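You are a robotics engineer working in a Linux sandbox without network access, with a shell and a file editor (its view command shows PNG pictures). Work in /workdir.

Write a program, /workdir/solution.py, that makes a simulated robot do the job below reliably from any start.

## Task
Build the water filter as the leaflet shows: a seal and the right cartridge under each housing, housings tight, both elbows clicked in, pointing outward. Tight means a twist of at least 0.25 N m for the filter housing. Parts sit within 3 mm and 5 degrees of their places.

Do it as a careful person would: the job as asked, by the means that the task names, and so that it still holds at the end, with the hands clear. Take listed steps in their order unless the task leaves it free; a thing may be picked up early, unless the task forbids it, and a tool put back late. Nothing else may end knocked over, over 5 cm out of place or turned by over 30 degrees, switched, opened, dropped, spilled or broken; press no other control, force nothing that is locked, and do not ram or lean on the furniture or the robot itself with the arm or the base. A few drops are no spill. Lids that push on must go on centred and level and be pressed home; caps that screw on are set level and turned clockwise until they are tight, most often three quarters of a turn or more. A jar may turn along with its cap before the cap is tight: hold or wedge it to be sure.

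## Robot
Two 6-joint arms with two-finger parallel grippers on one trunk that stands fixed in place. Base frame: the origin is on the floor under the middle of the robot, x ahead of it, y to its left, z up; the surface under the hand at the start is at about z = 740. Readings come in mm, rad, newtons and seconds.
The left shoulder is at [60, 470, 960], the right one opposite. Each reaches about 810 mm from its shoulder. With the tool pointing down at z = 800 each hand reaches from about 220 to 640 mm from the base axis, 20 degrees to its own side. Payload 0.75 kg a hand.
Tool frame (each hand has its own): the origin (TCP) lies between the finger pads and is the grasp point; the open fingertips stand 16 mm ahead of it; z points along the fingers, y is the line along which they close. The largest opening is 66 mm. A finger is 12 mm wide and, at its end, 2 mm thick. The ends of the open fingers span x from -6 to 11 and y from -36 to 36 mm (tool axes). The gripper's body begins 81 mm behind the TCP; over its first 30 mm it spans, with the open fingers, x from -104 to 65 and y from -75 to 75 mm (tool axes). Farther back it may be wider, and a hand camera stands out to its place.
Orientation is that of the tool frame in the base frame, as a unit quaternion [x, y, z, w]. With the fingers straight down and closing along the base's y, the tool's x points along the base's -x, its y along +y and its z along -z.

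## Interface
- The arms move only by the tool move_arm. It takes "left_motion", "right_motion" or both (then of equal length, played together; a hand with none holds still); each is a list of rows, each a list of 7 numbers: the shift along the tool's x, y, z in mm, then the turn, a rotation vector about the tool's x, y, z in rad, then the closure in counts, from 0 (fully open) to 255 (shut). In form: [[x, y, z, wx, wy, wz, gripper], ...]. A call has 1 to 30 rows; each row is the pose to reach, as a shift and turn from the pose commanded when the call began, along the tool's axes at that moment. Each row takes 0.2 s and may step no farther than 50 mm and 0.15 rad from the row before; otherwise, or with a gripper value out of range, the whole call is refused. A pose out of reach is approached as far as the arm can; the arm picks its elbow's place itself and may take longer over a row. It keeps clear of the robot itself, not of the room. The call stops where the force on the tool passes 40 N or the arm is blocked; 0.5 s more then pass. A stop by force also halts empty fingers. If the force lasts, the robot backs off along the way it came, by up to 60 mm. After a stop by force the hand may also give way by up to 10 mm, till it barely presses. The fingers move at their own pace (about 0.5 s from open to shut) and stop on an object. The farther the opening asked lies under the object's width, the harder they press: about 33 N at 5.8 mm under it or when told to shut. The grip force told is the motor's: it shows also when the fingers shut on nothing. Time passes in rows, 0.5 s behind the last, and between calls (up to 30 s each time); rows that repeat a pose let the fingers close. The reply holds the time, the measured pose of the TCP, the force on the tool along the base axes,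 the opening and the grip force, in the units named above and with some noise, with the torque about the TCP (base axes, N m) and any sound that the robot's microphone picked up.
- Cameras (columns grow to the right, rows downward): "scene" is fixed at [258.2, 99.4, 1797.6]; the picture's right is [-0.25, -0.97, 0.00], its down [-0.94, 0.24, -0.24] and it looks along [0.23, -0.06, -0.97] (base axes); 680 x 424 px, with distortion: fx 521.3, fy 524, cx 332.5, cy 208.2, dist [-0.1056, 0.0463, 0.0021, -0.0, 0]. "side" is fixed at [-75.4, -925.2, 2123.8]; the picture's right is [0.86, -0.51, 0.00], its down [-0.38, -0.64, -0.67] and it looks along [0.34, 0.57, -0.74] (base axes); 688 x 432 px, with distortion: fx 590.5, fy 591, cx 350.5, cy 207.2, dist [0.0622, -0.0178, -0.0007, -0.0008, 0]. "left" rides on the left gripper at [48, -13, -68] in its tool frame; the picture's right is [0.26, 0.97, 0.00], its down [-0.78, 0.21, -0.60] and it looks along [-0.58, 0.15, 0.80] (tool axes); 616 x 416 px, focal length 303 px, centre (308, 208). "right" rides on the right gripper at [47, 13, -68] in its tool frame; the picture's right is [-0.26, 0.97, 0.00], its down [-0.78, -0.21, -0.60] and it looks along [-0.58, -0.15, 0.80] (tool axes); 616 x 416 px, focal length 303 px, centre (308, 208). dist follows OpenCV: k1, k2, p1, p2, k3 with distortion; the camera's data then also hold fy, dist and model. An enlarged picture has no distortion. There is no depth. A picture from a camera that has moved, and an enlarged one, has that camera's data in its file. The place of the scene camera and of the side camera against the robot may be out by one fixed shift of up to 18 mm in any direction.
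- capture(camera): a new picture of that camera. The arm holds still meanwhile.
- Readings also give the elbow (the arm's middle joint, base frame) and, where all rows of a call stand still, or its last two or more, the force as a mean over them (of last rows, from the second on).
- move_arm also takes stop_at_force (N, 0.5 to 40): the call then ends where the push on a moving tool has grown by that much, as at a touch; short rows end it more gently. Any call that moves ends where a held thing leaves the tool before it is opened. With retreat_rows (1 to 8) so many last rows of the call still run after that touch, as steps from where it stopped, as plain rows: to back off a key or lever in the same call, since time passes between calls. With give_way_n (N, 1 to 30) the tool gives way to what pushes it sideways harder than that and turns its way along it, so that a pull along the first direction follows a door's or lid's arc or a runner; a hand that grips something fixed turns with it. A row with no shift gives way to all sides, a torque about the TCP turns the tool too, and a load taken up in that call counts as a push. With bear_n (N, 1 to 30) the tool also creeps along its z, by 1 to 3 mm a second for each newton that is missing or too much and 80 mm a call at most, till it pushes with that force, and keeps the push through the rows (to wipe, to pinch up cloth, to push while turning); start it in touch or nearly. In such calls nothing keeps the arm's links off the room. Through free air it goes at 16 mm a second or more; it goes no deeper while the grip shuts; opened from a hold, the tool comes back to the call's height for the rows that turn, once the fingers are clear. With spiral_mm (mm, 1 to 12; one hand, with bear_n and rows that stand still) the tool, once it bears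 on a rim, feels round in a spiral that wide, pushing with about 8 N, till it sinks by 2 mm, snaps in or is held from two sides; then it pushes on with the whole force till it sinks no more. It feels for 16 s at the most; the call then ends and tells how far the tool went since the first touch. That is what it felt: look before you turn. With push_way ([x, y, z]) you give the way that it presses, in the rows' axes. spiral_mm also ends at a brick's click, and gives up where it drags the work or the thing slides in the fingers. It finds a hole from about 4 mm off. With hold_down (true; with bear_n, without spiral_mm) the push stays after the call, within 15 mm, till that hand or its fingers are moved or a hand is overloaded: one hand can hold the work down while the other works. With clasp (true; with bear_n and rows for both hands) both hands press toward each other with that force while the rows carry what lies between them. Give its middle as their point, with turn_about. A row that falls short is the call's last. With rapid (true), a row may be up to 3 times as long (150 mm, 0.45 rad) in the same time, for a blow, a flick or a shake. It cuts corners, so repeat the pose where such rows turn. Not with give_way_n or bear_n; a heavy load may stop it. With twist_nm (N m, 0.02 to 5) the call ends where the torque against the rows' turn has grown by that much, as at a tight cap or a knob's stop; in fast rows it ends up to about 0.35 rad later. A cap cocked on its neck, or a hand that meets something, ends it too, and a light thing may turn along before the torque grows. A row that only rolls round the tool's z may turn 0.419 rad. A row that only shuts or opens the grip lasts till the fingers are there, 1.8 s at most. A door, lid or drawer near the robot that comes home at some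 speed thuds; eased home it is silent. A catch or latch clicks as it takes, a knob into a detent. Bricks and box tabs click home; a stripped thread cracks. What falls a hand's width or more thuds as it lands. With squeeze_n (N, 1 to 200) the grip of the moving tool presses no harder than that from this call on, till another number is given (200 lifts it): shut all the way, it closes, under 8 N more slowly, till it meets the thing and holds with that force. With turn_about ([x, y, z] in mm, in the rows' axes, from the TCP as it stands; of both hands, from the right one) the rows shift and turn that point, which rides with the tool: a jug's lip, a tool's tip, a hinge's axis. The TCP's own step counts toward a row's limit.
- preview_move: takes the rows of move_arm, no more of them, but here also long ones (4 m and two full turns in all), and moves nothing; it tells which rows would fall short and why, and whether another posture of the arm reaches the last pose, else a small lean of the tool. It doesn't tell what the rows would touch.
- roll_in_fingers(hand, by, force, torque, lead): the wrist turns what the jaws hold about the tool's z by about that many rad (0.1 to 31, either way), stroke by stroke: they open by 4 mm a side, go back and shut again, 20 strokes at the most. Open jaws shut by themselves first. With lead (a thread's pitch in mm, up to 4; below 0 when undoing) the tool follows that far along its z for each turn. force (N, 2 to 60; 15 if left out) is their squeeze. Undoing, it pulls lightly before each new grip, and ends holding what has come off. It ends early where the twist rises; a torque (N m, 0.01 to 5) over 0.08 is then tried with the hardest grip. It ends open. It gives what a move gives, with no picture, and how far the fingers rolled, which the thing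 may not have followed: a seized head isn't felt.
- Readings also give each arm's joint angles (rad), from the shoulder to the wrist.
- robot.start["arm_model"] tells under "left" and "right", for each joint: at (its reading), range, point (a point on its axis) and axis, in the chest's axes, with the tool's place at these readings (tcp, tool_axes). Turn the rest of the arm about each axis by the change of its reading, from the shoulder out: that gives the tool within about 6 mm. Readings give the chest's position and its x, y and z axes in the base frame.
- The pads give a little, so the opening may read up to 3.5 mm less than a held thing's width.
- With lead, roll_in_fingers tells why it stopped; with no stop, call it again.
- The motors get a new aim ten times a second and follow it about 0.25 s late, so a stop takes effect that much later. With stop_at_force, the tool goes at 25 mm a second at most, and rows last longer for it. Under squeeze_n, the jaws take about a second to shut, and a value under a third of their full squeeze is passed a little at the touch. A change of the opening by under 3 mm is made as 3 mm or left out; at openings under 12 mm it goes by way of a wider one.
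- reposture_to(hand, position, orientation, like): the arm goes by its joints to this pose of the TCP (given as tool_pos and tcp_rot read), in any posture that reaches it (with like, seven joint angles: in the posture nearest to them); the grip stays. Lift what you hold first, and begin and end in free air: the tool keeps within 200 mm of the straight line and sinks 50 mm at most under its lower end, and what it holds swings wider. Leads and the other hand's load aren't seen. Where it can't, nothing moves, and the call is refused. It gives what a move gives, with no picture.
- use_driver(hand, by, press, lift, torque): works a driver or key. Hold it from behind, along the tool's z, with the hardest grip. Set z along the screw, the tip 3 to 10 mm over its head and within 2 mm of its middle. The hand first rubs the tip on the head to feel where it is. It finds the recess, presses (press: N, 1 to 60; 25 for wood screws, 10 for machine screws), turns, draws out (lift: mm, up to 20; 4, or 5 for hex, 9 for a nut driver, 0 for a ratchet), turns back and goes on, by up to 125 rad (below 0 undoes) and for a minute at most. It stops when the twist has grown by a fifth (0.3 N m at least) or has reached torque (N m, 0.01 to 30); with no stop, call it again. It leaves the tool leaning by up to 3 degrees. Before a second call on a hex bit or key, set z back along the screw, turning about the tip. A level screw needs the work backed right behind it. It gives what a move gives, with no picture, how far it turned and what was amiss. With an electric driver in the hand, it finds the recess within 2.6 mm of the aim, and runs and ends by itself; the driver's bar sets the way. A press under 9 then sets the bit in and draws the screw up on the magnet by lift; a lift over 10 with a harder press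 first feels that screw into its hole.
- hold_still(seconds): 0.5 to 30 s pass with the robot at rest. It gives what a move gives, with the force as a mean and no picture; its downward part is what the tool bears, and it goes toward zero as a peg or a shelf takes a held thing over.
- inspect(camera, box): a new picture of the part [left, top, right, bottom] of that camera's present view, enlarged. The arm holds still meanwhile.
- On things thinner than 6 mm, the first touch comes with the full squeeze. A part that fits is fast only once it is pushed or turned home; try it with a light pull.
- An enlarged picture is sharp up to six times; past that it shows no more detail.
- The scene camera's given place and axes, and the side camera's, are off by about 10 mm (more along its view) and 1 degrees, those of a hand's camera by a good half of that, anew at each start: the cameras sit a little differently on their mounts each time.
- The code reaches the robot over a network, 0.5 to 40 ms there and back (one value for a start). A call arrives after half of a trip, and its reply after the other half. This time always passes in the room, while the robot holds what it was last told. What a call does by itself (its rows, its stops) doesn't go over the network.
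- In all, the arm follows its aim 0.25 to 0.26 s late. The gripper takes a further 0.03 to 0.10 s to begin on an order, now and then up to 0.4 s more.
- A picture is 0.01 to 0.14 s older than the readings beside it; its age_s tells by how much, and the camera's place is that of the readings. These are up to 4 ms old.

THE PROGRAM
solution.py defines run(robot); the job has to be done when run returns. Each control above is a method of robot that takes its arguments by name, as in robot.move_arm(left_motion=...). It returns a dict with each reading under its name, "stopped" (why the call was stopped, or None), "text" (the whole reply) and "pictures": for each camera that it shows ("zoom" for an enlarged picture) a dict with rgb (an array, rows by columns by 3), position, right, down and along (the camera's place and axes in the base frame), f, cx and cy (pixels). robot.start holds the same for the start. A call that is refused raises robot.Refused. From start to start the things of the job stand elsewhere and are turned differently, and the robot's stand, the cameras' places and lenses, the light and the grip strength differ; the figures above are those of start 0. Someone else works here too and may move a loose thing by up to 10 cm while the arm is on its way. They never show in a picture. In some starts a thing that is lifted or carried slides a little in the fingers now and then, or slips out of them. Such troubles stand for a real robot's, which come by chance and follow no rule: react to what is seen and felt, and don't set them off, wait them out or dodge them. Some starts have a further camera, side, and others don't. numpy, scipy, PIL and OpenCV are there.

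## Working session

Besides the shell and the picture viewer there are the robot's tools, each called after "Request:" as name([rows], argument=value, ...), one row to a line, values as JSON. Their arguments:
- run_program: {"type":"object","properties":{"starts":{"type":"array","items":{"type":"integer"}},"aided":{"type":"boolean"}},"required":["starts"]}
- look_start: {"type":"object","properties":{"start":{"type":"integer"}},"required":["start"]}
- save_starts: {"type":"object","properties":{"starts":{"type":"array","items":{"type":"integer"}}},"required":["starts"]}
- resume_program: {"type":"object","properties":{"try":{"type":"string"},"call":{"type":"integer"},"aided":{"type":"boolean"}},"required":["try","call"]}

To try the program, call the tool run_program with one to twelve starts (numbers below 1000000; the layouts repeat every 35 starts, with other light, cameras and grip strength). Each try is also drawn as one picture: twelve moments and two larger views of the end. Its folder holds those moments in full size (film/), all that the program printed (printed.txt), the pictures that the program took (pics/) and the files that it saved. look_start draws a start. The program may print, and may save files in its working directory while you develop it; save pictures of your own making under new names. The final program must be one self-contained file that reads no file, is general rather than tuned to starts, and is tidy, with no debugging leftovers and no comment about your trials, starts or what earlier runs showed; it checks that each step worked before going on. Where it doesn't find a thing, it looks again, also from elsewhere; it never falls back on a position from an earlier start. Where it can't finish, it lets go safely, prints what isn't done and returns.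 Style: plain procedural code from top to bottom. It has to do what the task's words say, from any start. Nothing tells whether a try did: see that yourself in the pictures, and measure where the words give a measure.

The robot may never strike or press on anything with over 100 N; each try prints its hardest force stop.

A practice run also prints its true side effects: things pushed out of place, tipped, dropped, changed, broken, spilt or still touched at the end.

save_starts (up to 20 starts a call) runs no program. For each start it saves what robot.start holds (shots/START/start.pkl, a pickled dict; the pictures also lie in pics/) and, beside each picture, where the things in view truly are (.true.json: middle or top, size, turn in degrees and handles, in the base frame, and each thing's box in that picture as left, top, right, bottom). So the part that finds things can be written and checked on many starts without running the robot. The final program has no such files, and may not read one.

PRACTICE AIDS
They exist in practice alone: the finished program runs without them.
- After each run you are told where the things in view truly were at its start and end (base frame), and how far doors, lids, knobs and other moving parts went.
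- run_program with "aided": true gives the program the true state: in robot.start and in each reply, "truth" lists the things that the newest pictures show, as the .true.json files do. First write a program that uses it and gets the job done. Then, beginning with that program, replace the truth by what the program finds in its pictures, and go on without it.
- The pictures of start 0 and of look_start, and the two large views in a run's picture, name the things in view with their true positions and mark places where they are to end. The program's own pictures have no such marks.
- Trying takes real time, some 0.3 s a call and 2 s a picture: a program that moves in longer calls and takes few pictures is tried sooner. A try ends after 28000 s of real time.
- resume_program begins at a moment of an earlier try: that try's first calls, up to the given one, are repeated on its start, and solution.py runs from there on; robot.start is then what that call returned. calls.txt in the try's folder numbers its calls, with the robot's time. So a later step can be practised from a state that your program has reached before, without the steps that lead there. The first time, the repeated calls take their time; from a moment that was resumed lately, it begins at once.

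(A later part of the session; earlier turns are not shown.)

```bash
cd /workdir && cat src/60_calibration.py src/65_survey.py src/70_grasps.py
```

```text
# ---------------------------------------------------------------- calibration

def masked(job, view, but=()):
    """Notes in the view what the arms and the known things, but these, hide."""
    view.hidden = np.full(view.rgb.shape[:2], 1e4, np.float32)
    for thing in job.parts + [f for f in job.fixtures if f.kind is LEAFLET]:
        if thing.T is not None and not any(thing is t for t in but):
            hide_behind(view, thing.T, thing.kind.model.pieces)
    for arm in job.arms.values():
        T = tool(arm)
        for side in (-1, 1):
            sections = [finger_section(z, arm.width, side) for z in (16, -15, -30, -40, -47, -54, -61, -68, -76)]
            hide_behind(view, T, [np.vstack(pair) for pair in zip(sections, sections[1:])])
        centres, radii = arm_balls(arm, joints(arm))
        for centre, radius in zip(apply(inv(view.T), centres), radii):
            if centre[2] > 3 * radius:
                u = np.clip(pixel(view, centre), -5000, 5000).astype(int)
                cv2.circle(view.hidden, u.tolist(), int(1.2 * radius * view.f[0] / centre[2]), float(centre[2]), -1)
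    return view


def hand_view(job, arm):
    picture = job.robot.capture(camera=arm.hand)["pictures"][arm.hand]
    return as_view(picture, tool(arm) @ arm.mount)


def find_mount(arm, view):
    """Measures from the fingers' edges in a view how the camera sits on the gripper."""
    model, place = finger_model(arm.width), np.eye(4)
    view = Record(**{**vars(view), "T": arm.nominal_mount, "hidden": None})
    covariance = doubt(place, view.T, 6, 0.01)
    starts = [best_start(view, model, [place], pose(grid((18, 18, 4), 2) + [0, 0, z]), 3) for z in (-12, -4, 4, 12)]
    fit = max((fit_pose([view], model, T, covariance, prior=place) for T in starts), key=lambda fit: fit.share)
    if fit.share > max(0.7, arm.mount_share):
        arm.mount_share = fit.share
        arm.mount = arm.finger_mount = inv(fit.T) @ view.T


def find_manifold_in(job, view):
    """Fit of the manifold in a hand camera's view, or None."""
    T, eye = job.manifold.T, view.T[:3, 3]
    turns = Rotation.from_rotvec(grid((0.2, 0.2, 0.08), (0.012, 0.012, 0.04)) @ view.T[:3, :3].T).as_matrix()
    starts = [T, best_start(view, MANIFOLD, [T], pose(eye - turns @ eye, turns), 2.0)]
    fit = max((fit_pose([view], MANIFOLD, S, doubt(S, view.T, 30, 0.08), (12, 10, 8, 6, 4, 3, 2, 1.5, 1.2, 1.2))
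               for S in starts), key=lambda fit: fit.share * fit.count)
    return fit if fit.share > 0.7 and fit.count > 110 else None


def calibrate(job):
    """Solves for the manifold's place, the joints' offsets and the mounts from all sightings."""
    arms = list(job.arms.values())
    start = job.manifold.T

    def unpack(x):
        manifold = pose(start[:3, 3] + x[:3], spin(2, x[3]) @ start[:3, :3])
        return manifold, {arm.hand: (y[:6], arm.finger_mount @ twist(y[6:]))
                          for arm, y in zip(arms, x[4:].reshape(2, 12))}

    def errors(x):
        manifold, own = unpack(x)
        rows = [x / spread]
        for s in job.sightings:
            offsets, mount = own[s.hand]
            rows.append(s.weight @ difference(forward(s.hand, s.read + offsets) @ mount @ s.manifold, manifold))
        return np.concatenate(rows)

    spread = np.r_[30, 30, 0.01, 0.02, np.tile(np.repeat([0.045, 0.5, 0.003], [6, 3, 3]), 2)]
    x = np.zeros(28)
    for _ in range(3):
        e = errors(x)
        J = np.stack([(errors(x + step) - e) * 1e3 for step in np.diag(spread * 1e-3)], 1)
        x -= spread * np.linalg.lstsq(J, e, rcond=None)[0]
    manifold, own = unpack(x)
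    for arm in arms:
        arm.offsets, arm.mount = own[arm.hand]
    move = manifold @ inv(start)
    job.scene = move @ job.scene
    for thing in job.fixtures + job.parts:
        if thing.T is not None:
            thing.T = move @ thing.T


def sight_manifold(job, arm):
    """Takes a picture of the manifold and adds it to the calibration; tells whether that worked."""
    view = hand_view(job, arm)
    if arm.mount_share < 0.95:
        find_mount(arm, view)
        view.T = tool(arm) @ arm.mount
    fit = find_manifold_in(job, masked(job, view))
    if fit is None:
        return False
    covariance = 0.5 * np.linalg.inv(fit.info) + doubt(fit.T, tool(arm), 0.35, 0.002)
    job.sightings.append(Record(hand=arm.hand, read=arm.read, manifold=inv(view.T) @ fit.T,
                                weight=np.linalg.inv(np.linalg.cholesky(covariance))))
    calibrate(job)
    return True


def viewpoints(job, arm, target, distances, tilts, room=30, over=0.38):
    """Reachable postures in which the hand camera has the target so far over the picture's middle."""
    toward = heading(target - shoulder(arm.hand))
    R = np.array([tool_axes(tilt, toward + swing, roll) for tilt in tilts for swing in np.linspace(-1.2, 1.2, 7)
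                  for roll in fan(4)])
    ahead = arm.mount[:3, :3] @ unit([0, -over, 1])
    T = np.concatenate([pose(target - R @ (arm.mount[:3, 3] + d * ahead), R) for d in distances])
    q = inverse(arm.hand, T)
    q = q[slack(q) > 0.1]
    return q[travel_room(job, arm, q) > room] if len(q) else q


def calibrate_arm(job, arm, count=6):
    """Looks at the manifold from postures as unlike each other as can be."""
    taken = []
    for _ in range(2 * count):
        seen = sum(s.hand == arm.hand for s in job.sightings)
        if seen >= count:
            break
        target = apply(job.manifold.T, [0, -30 * SIDE[arm.hand], 0])
        if seen:
            q = viewpoints(job, arm, target, (200, 260, 320), (0.15, 0.5, 0.85))
        else:
            q = viewpoints(job, arm, target, (340, 380), (0.3, 0.5), 55)
        if seen:
            choice = q[norm((q[:, None] - taken) * [2, 2, 2, 1, 1.5, 0.5]).min(1).argmax()]
        else:
            choice = q[np.argsort(np.abs(q[:, 3]) + np.abs(q[:, 5]))[3 * len(taken) % len(q)]]
        taken.append(choice)
        if travel(job, arm, choice):
            sight_manifold(job, arm)
    return sum(s.hand == arm.hand for s in job.sightings) >= count - 1


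# ---------------------------------------------------------------- survey of the table

def make_thing(kind):
    """A thing whose pose T is yet to be found. Failed looks and grasps are noted with it."""
    return Record(kind=kind, T=None, fast=False, not_at=[], failed={})


def make_job(robot):
    job = Record(robot=robot, arms={hand: make_arm(hand, robot.start) for hand in SIDE}, sightings=[], scene=None,
                 manifold=make_thing(BASE), parts=[make_thing(kind) for kind in PARTS])
    job.fixtures = [job.manifold, make_thing(LEAFLET), make_thing(BOARD)]
    for arm in job.arms.values():
        view = as_view(robot.start["pictures"][arm.hand])
        arm.nominal_mount = arm.finger_mount = arm.mount = inv(tool(arm)) @ view.T
        arm.mount_share = 0.0
        find_mount(arm, view)
    return job


def park(job, arm):
    """Takes an arm out of the way; tells whether it got there."""
    if np.abs(joints(arm) - parked(arm.hand)).max() < 0.15 or travel(job, arm, parked(arm.hand)):
        return True
    follow(job, arm, [withdrawn(arm, joints(arm), 30, 40)], pace=0.4)
    return travel(job, arm, parked(arm.hand))


def find_manifold(job, view):
    """Finds the manifold in the scene camera's view, and sets that camera's pose by it."""
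    fits = scan(view, BASE, [500, 0], (160, 260), count=3)
    if not fits or fits[0].score < 0.4:
        return False
    T = pose([*fits[0].T[:2, 3], TABLE + DECK], spin(2, heading(fits[0].T[:3, 0])))
    fit = fit_pose([view], MANIFOLD, T, doubt(T, view.T, 15, 0.015), (4, 3, 2, 1.5, 1.2, 1.2))
    job.scene = view.T = T @ inv(fit.T) @ view.T
    ports = [sample(channel(view, "red"), project(view, apply(T, circle(8, 1.4) + [0, y, 0]))).mean()
             for y in (PORT, -PORT)]
    job.manifold.T = T @ pose(R=spin(2, np.pi * (ports[0] < ports[1])))
    return True


def search(job, view, centre, reach):
    """Looks in a view, within reach (x, y) of the centre, for everything whose place isn't known."""
    for thing in job.fixtures[1:] + job.parts:
        if thing.T is None:
            kind = thing.kind
            supports = [f for f in job.fixtures if f.T is not None and kind in PARTS]
            twins = [middle(t) for t in job.parts if t.kind is kind and t.T is not None]
            best = 0.0
            for fit in scan(masked(job, view), kind, centre, reach, supports):
                place = apply(fit.T, kind.middle)
                merit = fit.score * 0.7 ** sum(norm(place - wrong) < 20 for wrong in thing.not_at)
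                if fit.score > 0.4 and merit > best and all(norm(place - twin) > 30 for twin in twins):
                    best, thing.T = merit, fit.T


def is_gone(job, view, thing):
    """Whether the view has the thing's place in sight and doesn't show the thing there."""
    kind = thing.kind
    masked(job, view, [thing])
    seen = apply(inv(view.T) @ thing.T, surface_points(kind))
    u = pixel(view, seen)
    if np.mean(in_picture(view, u) & (sample(view.hidden, u) > seen[:, 2])) < 0.7:
        return False
    fit = fit_pose([view], kind.model, thing.T, rest_doubt(kind, thing.T, 4), (5, 4, 3, 2, 1.5, 1.2))
    return likeness(view, kind, fit.T) < 0.3 or norm(apply(fit.T, kind.middle) - middle(thing)) > 10


def survey(job):
    """Parks the arms and brings the places of all loose things up to date with the scene camera."""
    for arm in job.arms.values():
        park(job, arm)
    view = table_view(job)
    for thing in job.fixtures[2:] + job.parts:
        if thing.T is not None and not thing.fast and is_gone(job, view, thing):
            thing.T = None
    search(job, view, WORK_AREA.mean(0), np.ptp(WORK_AREA, axis=0)[:2] / 2)


def look_around(job, things):
    """Searches the table piece by piece with the hands' cameras till one of these things is found."""
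    spots = grid((120, 400, 0), (240, 200, 1)) + [0, 0, TABLE]
    for spot in np.vstack([spots + [x, 0, 0] for x in (380, 650)]):
        arm = job.arms["left" if spot[1] > 0 else "right"]
        park(job, other_arm(job, arm))
        q = viewpoints(job, arm, spot, (380, 440), (0.2, 0.5), 60, 0.2)
        if len(q) and travel(job, arm, q[norm(q - joints(arm)).argmin()]):
            search(job, hand_view(job, arm), spot, (200, 200))
        if any(thing.T is not None for thing in things):
            return


# ---------------------------------------------------------------- grasps and plans

BACK = 55.0      # from how far the fingers come in along their own axis
REGRASP = 6.0    # what it costs to put a thing down on the way
ROLLS = (0.0, np.pi)


def make_grasp(point, R, contact, width, cost):
    """The tool, with axes R, has its contact point on this point of the thing."""
    return Record(T=pose(np.array(point, float) - R @ contact, R), contact=contact, width=width, cost=cost)


def body_grasps(width, heights):
    """Grasps across a round body; heights maps each height of the grasp to its cost."""
    return [make_grasp([0, 0, z], tool_axes(tilt, 0, roll), [PAD, 0, 3], width, cost + 0.5 * (roll > 0))
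            for z, cost in heights.items() for tilt in np.radians(np.arange(0, 141, 10)) for roll in ROLLS
            if z + 55 * (tilt > 1) > 80]


def seal_grasps():
    """Grasps by a seal's wall, with the lowest corner of the fingertips a little under its middle."""
    grasps = []
    for depth, cost in ((3.2, 0.0), (1.7, 2.0)):
        for tilt in np.radians(np.arange(0, 51, 10)):
            for roll in ROLLS:
                R = tool_axes(tilt, 0, roll)
                share = min(tilt / 0.6, 1)
                corner, lift = [PAD + 5 * np.cos(roll) * share, 0, 16], 5 * np.sin(tilt) * (1 - share)
                grasps += [make_grasp([0, side * 26.3, 2 - depth + lift], R, corner, 4.0,
                                      cost + 0.5 * (roll > 0) + 4 * tilt ** 2 / depth) for side in (-1, 1)]
    return grasps


def elbow_grasps():
    """Grasps from either side of an elbow: from end to end of its branch or stem, or else across one of them."""
    grasps, swap, contact = [], spin(1, np.pi / 2), [PAD, 0, 11.7]
    for side, roll in product((np.pi / 2, -np.pi / 2), ROLLS):
        extra = 0.5 * (roll > 0)
        for tilt in np.radians(np.arange(30, 151, 10)):
            R = tool_axes(tilt, side, roll)
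            grasps += [make_grasp([8, 0, 18.1], R, contact, 34, extra),
                       make_grasp([0, 0, 6.15], swap @ R, contact, 43.7, 1.5 + extra)]
        for tilt, skew in product(np.radians([80, 100, 115, 130, 145]), (-0.4, 0, 0.4)):
            R, S = tool_axes(tilt, side + skew, roll), swap @ tool_axes(np.pi - tilt, side + skew, roll)
            grasps += [make_grasp([0, 0, 3.5], R, contact, 18, 3.5 + extra),
                       make_grasp([16.5, 0, 18.1], S, contact, 15.7, 3 + extra)]
    return grasps


def grasps_of(kind):
    if kind is SEAL:
        return seal_grasps()
    if kind is HOUSING:
        return body_grasps(55.2, {104: 0.0, 75: 1.0, 40: 1.5})
    return elbow_grasps() if kind in ELBOWS else body_grasps(41, {82: 0.0, 55: 1.5})


def opening_for(width):
    return np.minimum(OPEN, width + np.where(width < 10, 9, 14))


def stance_costs(job, arm, blocks, T, width, rise):
    """How awkward each tool pose is for taking or leaving a thing; infinite where it won't do.

    From each pose the tool has to get out both ways: back along its axis, and up by rise.
    """
    shape, T = T.shape[:-2], T.reshape(-1, 4, 4)
    openings = np.broadcast_to(opening_for(width), shape).ravel()
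    cost = np.full(len(T), np.inf)
    chosen = np.flatnonzero((T[:, 2, 2] < -0.25) & (np.abs(T[:, 2, 1]) < 0.6))
    ways = np.stack([T[chosen], T[chosen] @ pose([0, 0, -BACK]), shifted(T[chosen], rise * UP)], 1)
    q = inverse(arm.hand, ways)
    good = (slack(q).min(1) > 0) & (np.ptp(q, axis=1).max(1) < 1.0)
    chosen, ways, q = chosen[good], ways[good], q[good]
    if len(chosen):
        fingers = finger_points(OPEN)
        at_tip = fingers[:, 2] > -5
        fingers = fingers + (openings[chosen, None, None] - OPEN) / 2 * np.sign(fingers) * [0, 1, 0]
        tips = clearance(blocks, apply(ways[:, 0], fingers[:, at_tip]))
        rest = np.minimum(clearance(blocks, *arm_balls(arm, q)),
                          clearance(blocks, apply(ways, fingers[:, None, ~at_tip]))).min(1)
        cost[chosen] = np.where((tips > -1.5) & (rest > 2), (
            2 * np.maximum(1 - tips / 5, 0) + 8 * np.maximum(-tips, 0) + 5 * np.maximum(1 - rest / 16, 0) ** 2
            + 4 * np.maximum(1 - slack(q).min(1) / 0.25, 0) ** 2 + 10 * T[chosen, 2, 1] ** 2
            + 1.5 * (1 + T[chosen, 2, 2]) + 0.15 * q[:, 0, 3] ** 2 + 0.03 * q[:, 0, 5] ** 2), np.inf)
    return cost.reshape(shape)


def spins(count):
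    return pose(R=spin(2, wrap(fan(count))))


def grasp_costs(job, thing, T, turns, rise, turn_cost=0.0):
    """For each hand and grasp, the cost of holding the thing at pose T, turned about its axis as suits best."""
    grasps, blocks = grasps_of(thing.kind), obstacles(job, [thing])
    poses = T @ turns @ np.array([g.T for g in grasps])[:, None]
    widths = np.array([[g.width] for g in grasps])
    return np.array([(stance_costs(job, arm, blocks, poses, widths, rise) + turn_cost).min(1)
                     for arm in job.arms.values()])


def stopovers(job, thing):
    """Poses on free parts of the table in which a thing may be put down on its way."""
    spots = grid((60, 300, 0), 30) + np.r_[job.manifold.T[0, 3] - 175, 0, TABLE]
    blocks = obstacles(job, [thing])
    room = np.min([[np.min(norm(apply(part.T, cuboid(-part.half, part.half) * [1, t, 1])[:, :2] - spot[:2]))
                    for spot in spots] for part in blocks for t in (0, 0.5, 1)], 0)
    chosen = []
    for spot in spots[np.argsort(0.12 * np.abs(spots[:, 1]) - np.minimum(room, 130))]:
        if len(chosen) < 4 and all(norm(spot - other) > 100 for other in chosen):
            chosen.append(spot)
    rests = thing.kind.rests
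    rests = rests[::2] if thing.kind in ELBOWS else rests[:1] + rests[1::len(rests) // 12 or 1]
    poses = [shifted(rest, spot * [1, 1, 0]) for spot in chosen for rest in rests]
    points = surface_points(thing.kind)
    return [T for T in poses if clearance(blocks, apply(T, points), table=False) > 20]


def above_table(thing):
    """The thing's pose, raised if as measured it would sink into the table."""
    return shifted(thing.T, max(0, TABLE - apply(thing.T, surface_points(thing.kind))[:, 2].min() - 0.3) * UP)


def plan(job, thing, goal):
    """The first leg of the cheapest way to bring a thing to its goal, or None.

    A leg names the arm, the grasp and where the thing goes: the goal, or a stopover on the table.
    """
    grasps = grasps_of(thing.kind)
    own = np.array([g.cost for g in grasps])
    free = spins(1 if thing.kind in ELBOWS else 36)
    failures = np.array([[thing.failed.get((hand, g), 0) for g in range(len(grasps))] for hand in job.arms])
    first = own + 3 * failures + grasp_costs(job, thing, above_table(thing), free, 35)
    last = grasp_costs(job, thing, goal.T, spins(36), goal.stages[0], goal.turn_cost(36))
    total, places = first + last, []
    if total.min() > REGRASP + 2:
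        places = stopovers(job, thing)
    if places:
        middles = np.array([grasp_costs(job, thing, shifted(T, 0.5 * UP), free[::2], 35) for T in places])
        onward = REGRASP + (middles + own + last).min((1, 2))
        onward = np.minimum(onward, REGRASP + (middles + own + (middles + onward[:, None, None]).min(0)).min((1, 2)))
        via = middles + onward[:, None, None]
        total = first + np.minimum(last, via.min(0))
    if not np.isfinite(total.min()):
        return None
    h, g = np.unravel_index(total.argmin(), total.shape)
    hand = list(job.arms)[h]
    leg = Record(arm=job.arms[hand], grasp=grasps[g], key=(hand, g), goal=goal, cost=total.min())
    if places and via[:, h, g].min() < last[h, g]:
        leg.goal = table_goal(thing, places[via[:, h, g].argmin()])
    return leg


def make_goal(T, stages, looks, slack, fixed=False, aimed=False):
    """Where a thing is to go, the heights over that pose by which it comes down, at how many of them it is
    measured, and how far over the pose it may stay.

    Unless fixed, it may be turned about its axis; if aimed, such a turn has to be made good later.
    """
    def turn_cost(count):
        turn = np.abs(wrap(fan(count)))
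        return np.where(turn < 0.01, 0, np.inf if fixed else aimed * 1.5 * turn)
    return Record(T=T, stages=stages, looks=looks, slack=slack, turn_cost=turn_cost, final=looks > 0, wary=False)


def table_goal(thing, T):
    return make_goal(shifted(T, 0.5 * UP), (35, -3), 0, 20, fixed=thing.kind in ELBOWS)


def best_stance(job, arm, thing, T, G, width, rise, turn_cost):
    """The best tool pose for the grasp G of a thing at pose T, turned about its axis; or None."""
    poses = T @ spins(len(turn_cost)) @ G
    cost = stance_costs(job, arm, obstacles(job, [thing]), poses, width, rise) + turn_cost
    cost += 0.3 * np.abs(inverse(arm.hand, poses) - joints(arm)).max(1)
    return poses[cost.argmin()] if np.isfinite(cost.min()) else None
```

```bash
cd /workdir && cat src/80_handling.py src/85_housings.py
```

```text
# ---------------------------------------------------------------- close looks

def fit_near(view, kind, poses, moves, prior, covariance):
    """Fit of a thing in a close view, begun from the best of the poses after the best of the moves.

    What the thing's apparent size says of its distance is believed only in part.
    """
    ray = apply(prior, kind.middle) - view.T[:3, 3]
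    pixels_per_mm = view.f[0] / norm(ray)
    start = best_start(view, kind.model, poses, moves, round(max(0.8, 0.7 * pixels_per_mm), 1))
    spreads = max(1.1, 0.45 * pixels_per_mm) * np.array([4, 3, 2, 1.5, 1.2, 1, 1])
    depth = np.r_[0.012 * ray, 0, 0, 0]
    loose = covariance + np.outer(depth, depth)
    fit = fit_pose([view], kind.model, start, loose, spreads, prior)
    fit.T = moved(prior, covariance @ np.linalg.solve(loose, difference(fit.T, prior)))
    return fit


def is_good(fit):
    return fit.share > 0.5 and fit.count > 25


def tilts_of(kind, T, angle):
    """Pose T, and the same tilted by the angle to all sides."""
    return [T] + [turned(T, rot(angle * axis), apply(T, kind.middle)) for axis in circle(1, 0, 6)]


def hex_turns(kind, poses):
    """The poses, for a housing with its six-sided head turned in all the ways that look different."""
    return [T @ pose(R=spin(2, a)) for T in poses for a in fan(3 if kind is HOUSING else 1, np.pi / 3)]


def look_at(job, arm, thing):
    """Measures with the hand's camera where a thing rests; tells whether it is about where it was thought."""
    view = masked(job, hand_view(job, arm), [thing])
    kind, T = thing.kind, thing.T
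    clear = clearance(obstacles(job, [thing]), apply(T, surface_points(kind)), table=False) > 7
    if clear:
        T = laid_flat(kind, T)
    poses = [turned(T, spin(2, a), middle(thing)) for a in ((0,) if lean(T) < 0.5 else (-0.2, -0.1, 0, 0.1, 0.2))]
    moves = pose(grid((14, 14, 0), 2))
    fit = fit_near(view, kind, hex_turns(kind, poses), moves, T, rest_doubt(kind, T, 10, kind in ELBOWS and not clear))
    if fit.share < 0.7:
        poses = [S for P in poses[::2] for S in tilts_of(kind, P, 0.22)]
        leaning = fit_near(view, kind, poses, moves, T, rest_doubt(kind, T, 10, True))
        fit = leaning if leaning.share > fit.share + 0.15 else fit
    if is_good(fit):
        thing.T = fit.T
    return is_good(fit)


def look_out(job, arm, target, thing, postures=(), afresh=False, steep=False):
    """Takes a free hand to where it has a clear view of the target; tells whether it got there.

    It keeps out of the way of the other arm, also in the postures that this is yet to take.
    """
    other = other_arm(job, arm)
    q = viewpoints(job, arm, target, (200, 260, 330, 420), (0.1, 0.4, 0.7), 30, 0.15)
    for posture in postures:
        q = q[apart(*arm_spheres(arm, q), other, posture) > 45] if len(q) else q
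    if not len(q):
        return False
    rays = (forward(arm.hand, q) @ arm.mount)[:, :3, 3] - target
    points = target + unit(rays)[:, None] * np.linspace(35, norm(rays), 24).T[..., None]
    bare = Record(**{**vars(other), "held": None})
    free = np.minimum(clearance(obstacles(job, [thing]), points, table=False), apart(points, 0, bare, joints(other)))
    across = np.abs(unit(rays) @ tool(other)[:3, 1]) if other.held else 1
    as_now = unit(rays) @ unit((tool(arm) @ arm.mount)[:3, 3] - target) > 0.96
    slope = 10 * (0.93 - unit(rays)[:, 2]) if steep else 2 * (unit(rays)[:, 2] - 0.6)
    cost = (3 * np.maximum(1 - free / 25, 0) + 2 * (1 - across) + norm(rays) / 200 + 1.5 * afresh * as_now
            + 0.15 * np.abs(q - joints(arm)).max(1) + np.maximum(slope, 0))
    return any(travel(job, arm, posture) for posture in q[np.argsort(cost)[:3]])


def close_view(job, arm, points, but):
    """An enlarged view of these points by a hand's camera, set right by what it shows of the manifold."""
    whole = as_view(job.robot.start["pictures"][arm.hand], tool(arm) @ arm.mount)
    u, size = project(whole, points), np.array(whole.rgb.shape[1::-1])
    half = size / 2 * np.clip(((np.ptp(u, axis=0) + 40) / size).max(), 0.25, 1)
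    centre = np.clip((u.min(0) + u.max(0)) / 2, half, size - half)
    view = masked(job, enlarge(job, arm.hand, np.r_[centre - half, centre + half], whole.T), but)
    T = job.manifold.T
    hidden = view.hidden.copy()
    for thing in but:
        hide_behind(view, thing.T, thing.kind.model.pieces)
    spreads = view.f[0] / whole.f[0] * np.array([3, 2, 1.5, 1, 0.8]) + 0.5
    fit = fit_pose([view], MANIFOLD, T, doubt(T, view.T, 0.5, 0.004), spreads)
    if fit.share > 0.45 and fit.count > 25:
        view.T = T @ inv(fit.T) @ view.T
    view.hidden = hidden
    return view


def look_at_load(job, arm, goal):
    """Measures how the held thing sits in the fingers: a seal with the hand's own camera, else with the other."""
    thing, T = arm.held, tool(arm)
    prior = thing.T = T @ arm.hold
    if thing.kind is SEAL:
        view = masked(job, hand_view(job, arm), [thing])
    else:
        points = np.vstack([apply(prior, surface_points(thing.kind)), goal.T[:3, 3]])
        view = close_view(job, other_arm(job, arm), points, [thing])
    pinch = T @ pose(arm.grasp.contact)
    poses = [turned(prior, rot(a * T[:3, 1]), pinch[:3, 3]) for a in (0, -0.08, 0.08, -0.2, 0.2, -0.4, 0.4)]
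    covariance = doubt(prior, pinch, [4, 0.7, 4], [0.02, 0.15, 0.02])
    covariance += doubt(prior, prior, 0, [0, 0, 0.3 * (thing.kind is HOUSING)])
    fit = fit_near(view, thing.kind, poses, pose(grid((10, 0, 10), 2) @ T[:3, :3].T), prior, covariance)
    if is_good(fit):
        arm.hold = inv(T) @ fit.T
    return is_good(fit)


def fit_at_seat(view, kind, seat):
    """Fit of a part that was put on its seat, and may have stayed higher up or askew."""
    if kind in ELBOWS:
        hide_behind(view, seat, [lathe((11.5, -16), (11.5, 1))])
        poses = [seat @ pose([0, 0, 2], spin(2, a)) for a in fan(36)]
        start = best_start(view, kind.model, poses, pose(grid((3, 3, 3), 1.5)), 2.0)
        prior = unspun(poses[0], start)
        return fit_near(view, kind, [start], np.eye(4)[None], prior, doubt(prior, prior, 1.5, [0.03, 0.03, 0.3]))
    if kind is SEAL:
        hide_behind(view, seat, [lathe((23, 0), (23, BOSS - 2), (21.5, BOSS)), lathe((6, BOSS), (5, SPIGOT))])
    poses = tilts_of(kind, seat, 0.2) if kind is SEAL else hex_turns(kind, [seat])
    moves = pose(grid((6, 6, 8) if kind is SEAL else (2, 2, 8), 2) + [0, 0, 6])
    covariance = doubt(seat, seat, [1.5, 1.5, 5], [0.05, 0.05, 0.3] if kind is SEAL else [0.015, 0.015, 0.3])
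    return fit_near(view, kind, poses, moves, seat, covariance)


def sight_on_seat(view, part, seat):
    """Takes the part's pose from a view of its seat; tells whether it shows clearly, an elbow not end on."""
    fit = fit_at_seat(view, part.kind, seat)
    end_on = part.kind in ELBOWS and abs(unit(view.T[:3, 3] - apply(fit.T, part.kind.middle)) @ fit.T[:3, 0]) > 0.68
    clear = is_good(fit) and not end_on
    if clear:
        part.T = fit.T
    return clear


def look_at_seat(job, part, seat):
    """Looks, if need be from several sides, how a part sits on its seat; tells whether it is there."""
    points = apply(seat, surface_points(part.kind))
    arms = sorted(job.arms.values(), key=lambda arm: norm(tool(arm)[:3, 3] - seat[:3, 3]))
    part.T = seat
    for k, arm in enumerate([arms[0], arms[0], arms[1]]):
        if k:
            park(job, other_arm(job, arm))
        if (look_out(job, arm, points.mean(0), part, afresh=k > 0, steep=part.kind in ELBOWS)
                and sight_on_seat(close_view(job, arm, points, [part]), part, seat)):
            return True
    lose(part)
    return False


def lose(thing):
    """Notes that a thing isn't where it was thought."""
    thing.not_at.append(middle(thing))
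    thing.T = None


# ---------------------------------------------------------------- picking up and putting down

def holds(arm):
    return max(arm.grasp.width - 6, 1.5) < arm.width < arm.grasp.width + 4


def back_off(job, arm):
    T = tool(arm)
    follow(job, arm, [inverse(arm.hand, T @ pose([0, 0, -d])) for d in (0.3 * BACK, BACK)], pace=0.4)


def lift(job, arm, height):
    """Raises the tool straight up."""
    T = tool(arm)
    heights = np.linspace(0, height, int(height / 20) + 2)[1:]
    follow(job, arm, [inverse(arm.hand, shifted(T, z * UP)) for z in heights], pace=0.3)


def come_before(job, arm, stance):
    """Brings the open hand to where it can go straight in to the stance; tells whether it got there."""
    park(job, other_arm(job, arm))
    if arm.width < OPEN - 2:
        set_opening(job, arm, OPEN)
    return stance is not None and travel(job, arm, inverse(arm.hand, stance @ pose([0, 0, -BACK])))


def take_hold(job, arm, thing, grasp, stance):
    """Goes in to the stance and shuts the fingers; tells whether they hold the thing."""
    arm.grasp, arm.closure = grasp, closure_for(opening_for(grasp.width))
    if glide(job, arm, stance @ pose([0, 0, -0.8 * BACK]), stance, tolerance=1.5) < 3.5:
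        set_opening(job, arm, 0, squeeze_n=200)
        if holds(arm):
            arm.held, arm.hold = thing, inv(tool(arm)) @ thing.T
            arm.hold[1, 3] -= apply(inv(tool(arm)) @ stance, grasp.contact)[1]
            return True
    let_go(job, arm)
    return False


def let_go(job, arm):
    """Opens the fingers and backs off. A thing that has slipped out of them counts as lost."""
    if arm.held:
        arm.held.T = tool(arm) @ arm.hold if holds(arm) else None
    set_opening(job, arm, opening_for(arm.grasp.width))
    arm.held = None
    back_off(job, arm)
    set_opening(job, arm, OPEN)


def pick(job, thing, leg):
    """Takes a thing up with the leg's grasp; tells whether the hand holds it."""
    arm, grasp, before = leg.arm, leg.grasp, above_table(thing)
    stance = best_stance(job, arm, thing, before, grasp.T, grasp.width, 35, np.zeros(1 if thing.kind in ELBOWS else 72))
    if not come_before(job, arm, stance):
        return False
    if not look_at(job, arm, thing):
        lose(thing)
        return False
    found = (thing.T if thing.kind in ELBOWS else unspun(thing.T, before)) @ inv(before) @ stance
    if norm(difference(found, stance) * np.repeat([1, 50], 3)) > 14 or not take_hold(job, arm, thing, grasp, found):
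        return False
    lift(job, arm, 35)
    return True


def lower(job, arm, goal, stance):
    """Brings the held thing down by the goal's stages, watched where they say so; tells whether it got there."""
    for k, (high, low) in enumerate(zip(goal.stages, goal.stages[1:])):
        if k < goal.looks and not look_at_load(job, arm, goal) and goal.wary:
            return False
        levelled = unspun(goal.T, tool(arm) @ arm.hold) @ inv(arm.hold)
        if not holds(arm) or norm(difference(levelled, stance) * np.repeat([1, 100], 3)) > 20:
            return False
        step = 16 if high - low > 50 else 7 if high - low > 16 else 4
        last = low == goal.stages[-1]
        over = low + glide(job, arm, shifted(levelled, high * UP), shifted(levelled, low * UP), step, max(step, 6),
                           None if last else 0.6)
        if over > low + 5:
            break
    return over < goal.slack and holds(arm)


def set_down(job, arm, goal):
    """Brings the held thing down on the goal, in a few tries; tells whether it is there."""
    thing, top = arm.held, goal.stages[0]
    for k in range(4 if goal.final else 1):
        stance = best_stance(job, arm, thing, goal.T, inv(arm.hold), arm.grasp.width, top, goal.turn_cost(72))
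        if stance is None or not holds(arm):
            return False
        if not travel(job, arm, inverse(arm.hand, shifted(stance, top * UP))):
            park(job, other_arm(job, arm))
            continue
        if goal.looks and thing.kind is not SEAL:
            look_out(job, other_arm(job, arm), goal.T[:3, 3] + 0.6 * top * UP, thing, [inverse(arm.hand, stance)], k > 0)
        goal.wary = k < 2 and thing.kind is not SEAL
        if lower(job, arm, goal, stance):
            return True
        sunk = goal.T[2, 3] + top - (tool(arm) @ arm.hold)[2, 3]
        if sunk > 6 and holds(arm):
            lift(job, arm, sunk)
    return False


def put_aside(job, arm):
    """Gets rid of the held thing by putting it down on a free part of the table."""
    thing = arm.held
    park(job, other_arm(job, arm))
    for T in stopovers(job, thing):
        if not holds(arm) or set_down(job, arm, table_goal(thing, T)):
            break
    let_go(job, arm)


# ---------------------------------------------------------------- screwing a housing on

THREAD_START, THREAD_END = 11.0, 4.0    # height of the housing's rim over the manifold's top
LEAD = 2.3                              # how far it sinks in one turn
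NOTCH = np.radians(6)                   # step of a stroke
STIFF, TIGHT, AMPLE = 0.36, 0.47, 0.7   # twists in N m as read; the joints' friction makes up some 0.18 of them


def cone(job, arm, housing, T, turns):
    """The postures of tool pose T turned about the housing's axis, and the room that each has to spare."""
    centre = pose(housing.T[:3, 3])
    poses = centre @ pose(R=spin(2, turns)) @ inv(centre) @ T
    q = inverse(arm.hand, poses)
    blocks = obstacles(job, [housing])
    room = np.minimum(clearance(blocks, apply(poses, finger_points(OPEN))), clearance(blocks, *arm_balls(arm, q)) - 3)
    return q, np.minimum(room - 3, 100 * (slack(q) - 0.1))


def run_length(spare):
    """How many postures from the first on have room."""
    return int(np.argmin(np.r_[spare, -1] > 0))


def plan_stroke(job, housing):
    """The arm, and the tool pose with which the longest clockwise stroke begins; the stroke's length."""
    best = (-np.inf, None)
    turns = -NOTCH * np.arange(90)
    for arm in job.arms.values():
        for tilt in np.radians([10, 15, 20, 25, 30, 40]):
            for roll in ROLLS:
                T = pose(housing.T[:3, 3]) @ make_grasp([0, 0, 110], tool_axes(tilt, 0, roll), [PAD, 0, 5], 0, 0).T
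                q, spare = cone(job, arm, housing, T, turns)
                for k in np.flatnonzero(spare[:60] > 0):
                    count = min(run_length(spare[k:]), 25)
                    merit = count - 6 * tilt + 0.3 * min(spare[k:k + count].min(), 12) - 4 * np.ptp(q[k:k + count, 3])
                    if merit > best[0] and count > 3:
                        best = (merit, (arm, turned(T, spin(2, turns[k]), housing.T[:3, 3]), count))
    return best[1]


def stroke(job, arm, housing, count):
    """Turns the gripped housing clockwise by up to so many notches; returns the turn and whether it got stiff."""
    start = tool(arm)
    q, spare = cone(job, arm, housing, shifted(start, -2.5 * UP), -NOTCH * np.arange(1, count))
    count = run_length(spare + 4)
    stiff = count > 0 and (follow(job, arm, q[:count], twist_nm=0.23) or arm.wrench[5] > STIFF)
    return max(wrap(heading(start[:3, 1]) - heading(tool(arm)[:3, 1])), 0), stiff


def nip_up(job, arm, housing):
    """Turns the gripped housing on in small steps till the twist is ample; returns the greatest twist."""
    most = 0.0
    for q in cone(job, arm, housing, tool(arm), -np.radians(1.5) * np.arange(1, 8))[0]:
        halted = follow(job, arm, [q], rest=2)
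        most = max(most, arm.wrench[5])
        if halted or most > AMPLE:
            break
    return most


def screw_on(job, housing):
    """Screws a housing that stands on its thread down by strokes; tells whether it got tight.

    The strokes use a light grip that slips rather than strain the thread; the last bit takes the full grip.
    """
    found = plan_stroke(job, housing)
    if found is None:
        return False
    arm, start, count = found
    if not come_before(job, arm, start):
        return False
    glide(job, arm, start @ pose([0, 0, -0.8 * BACK]), start, 12, 8, 1.5)
    gone, stiff, tight, twists = 0.0, False, False, []
    while gone < 12 * np.pi and len(twists) < 8:
        set_opening(job, arm, 0, squeeze_n=200 if stiff else 24)
        if not 48 < arm.width < 60:
            break
        if stiff:
            twists.append(nip_up(job, arm, housing))
            turn, stiff = 0.1, twists[-1] > STIFF
            tight = twists[-1] > AMPLE or len(twists) > 1 and min(twists[-2:]) > TIGHT
        else:
            turn, stiff = stroke(job, arm, housing, count)
        if tight:
            break
        set_opening(job, arm, OPEN)
        gone += max(turn, 0.3)
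        start = shifted(start, -turn / (2 * np.pi) * LEAD * UP * (gone < 6 * np.pi))
        follow(job, arm, cone(job, arm, housing, start, -np.linspace(turn, 0, int(turn / 0.25) + 2))[0][1:])
    set_opening(job, arm, OPEN)
    back_off(job, arm)
    return tight
```

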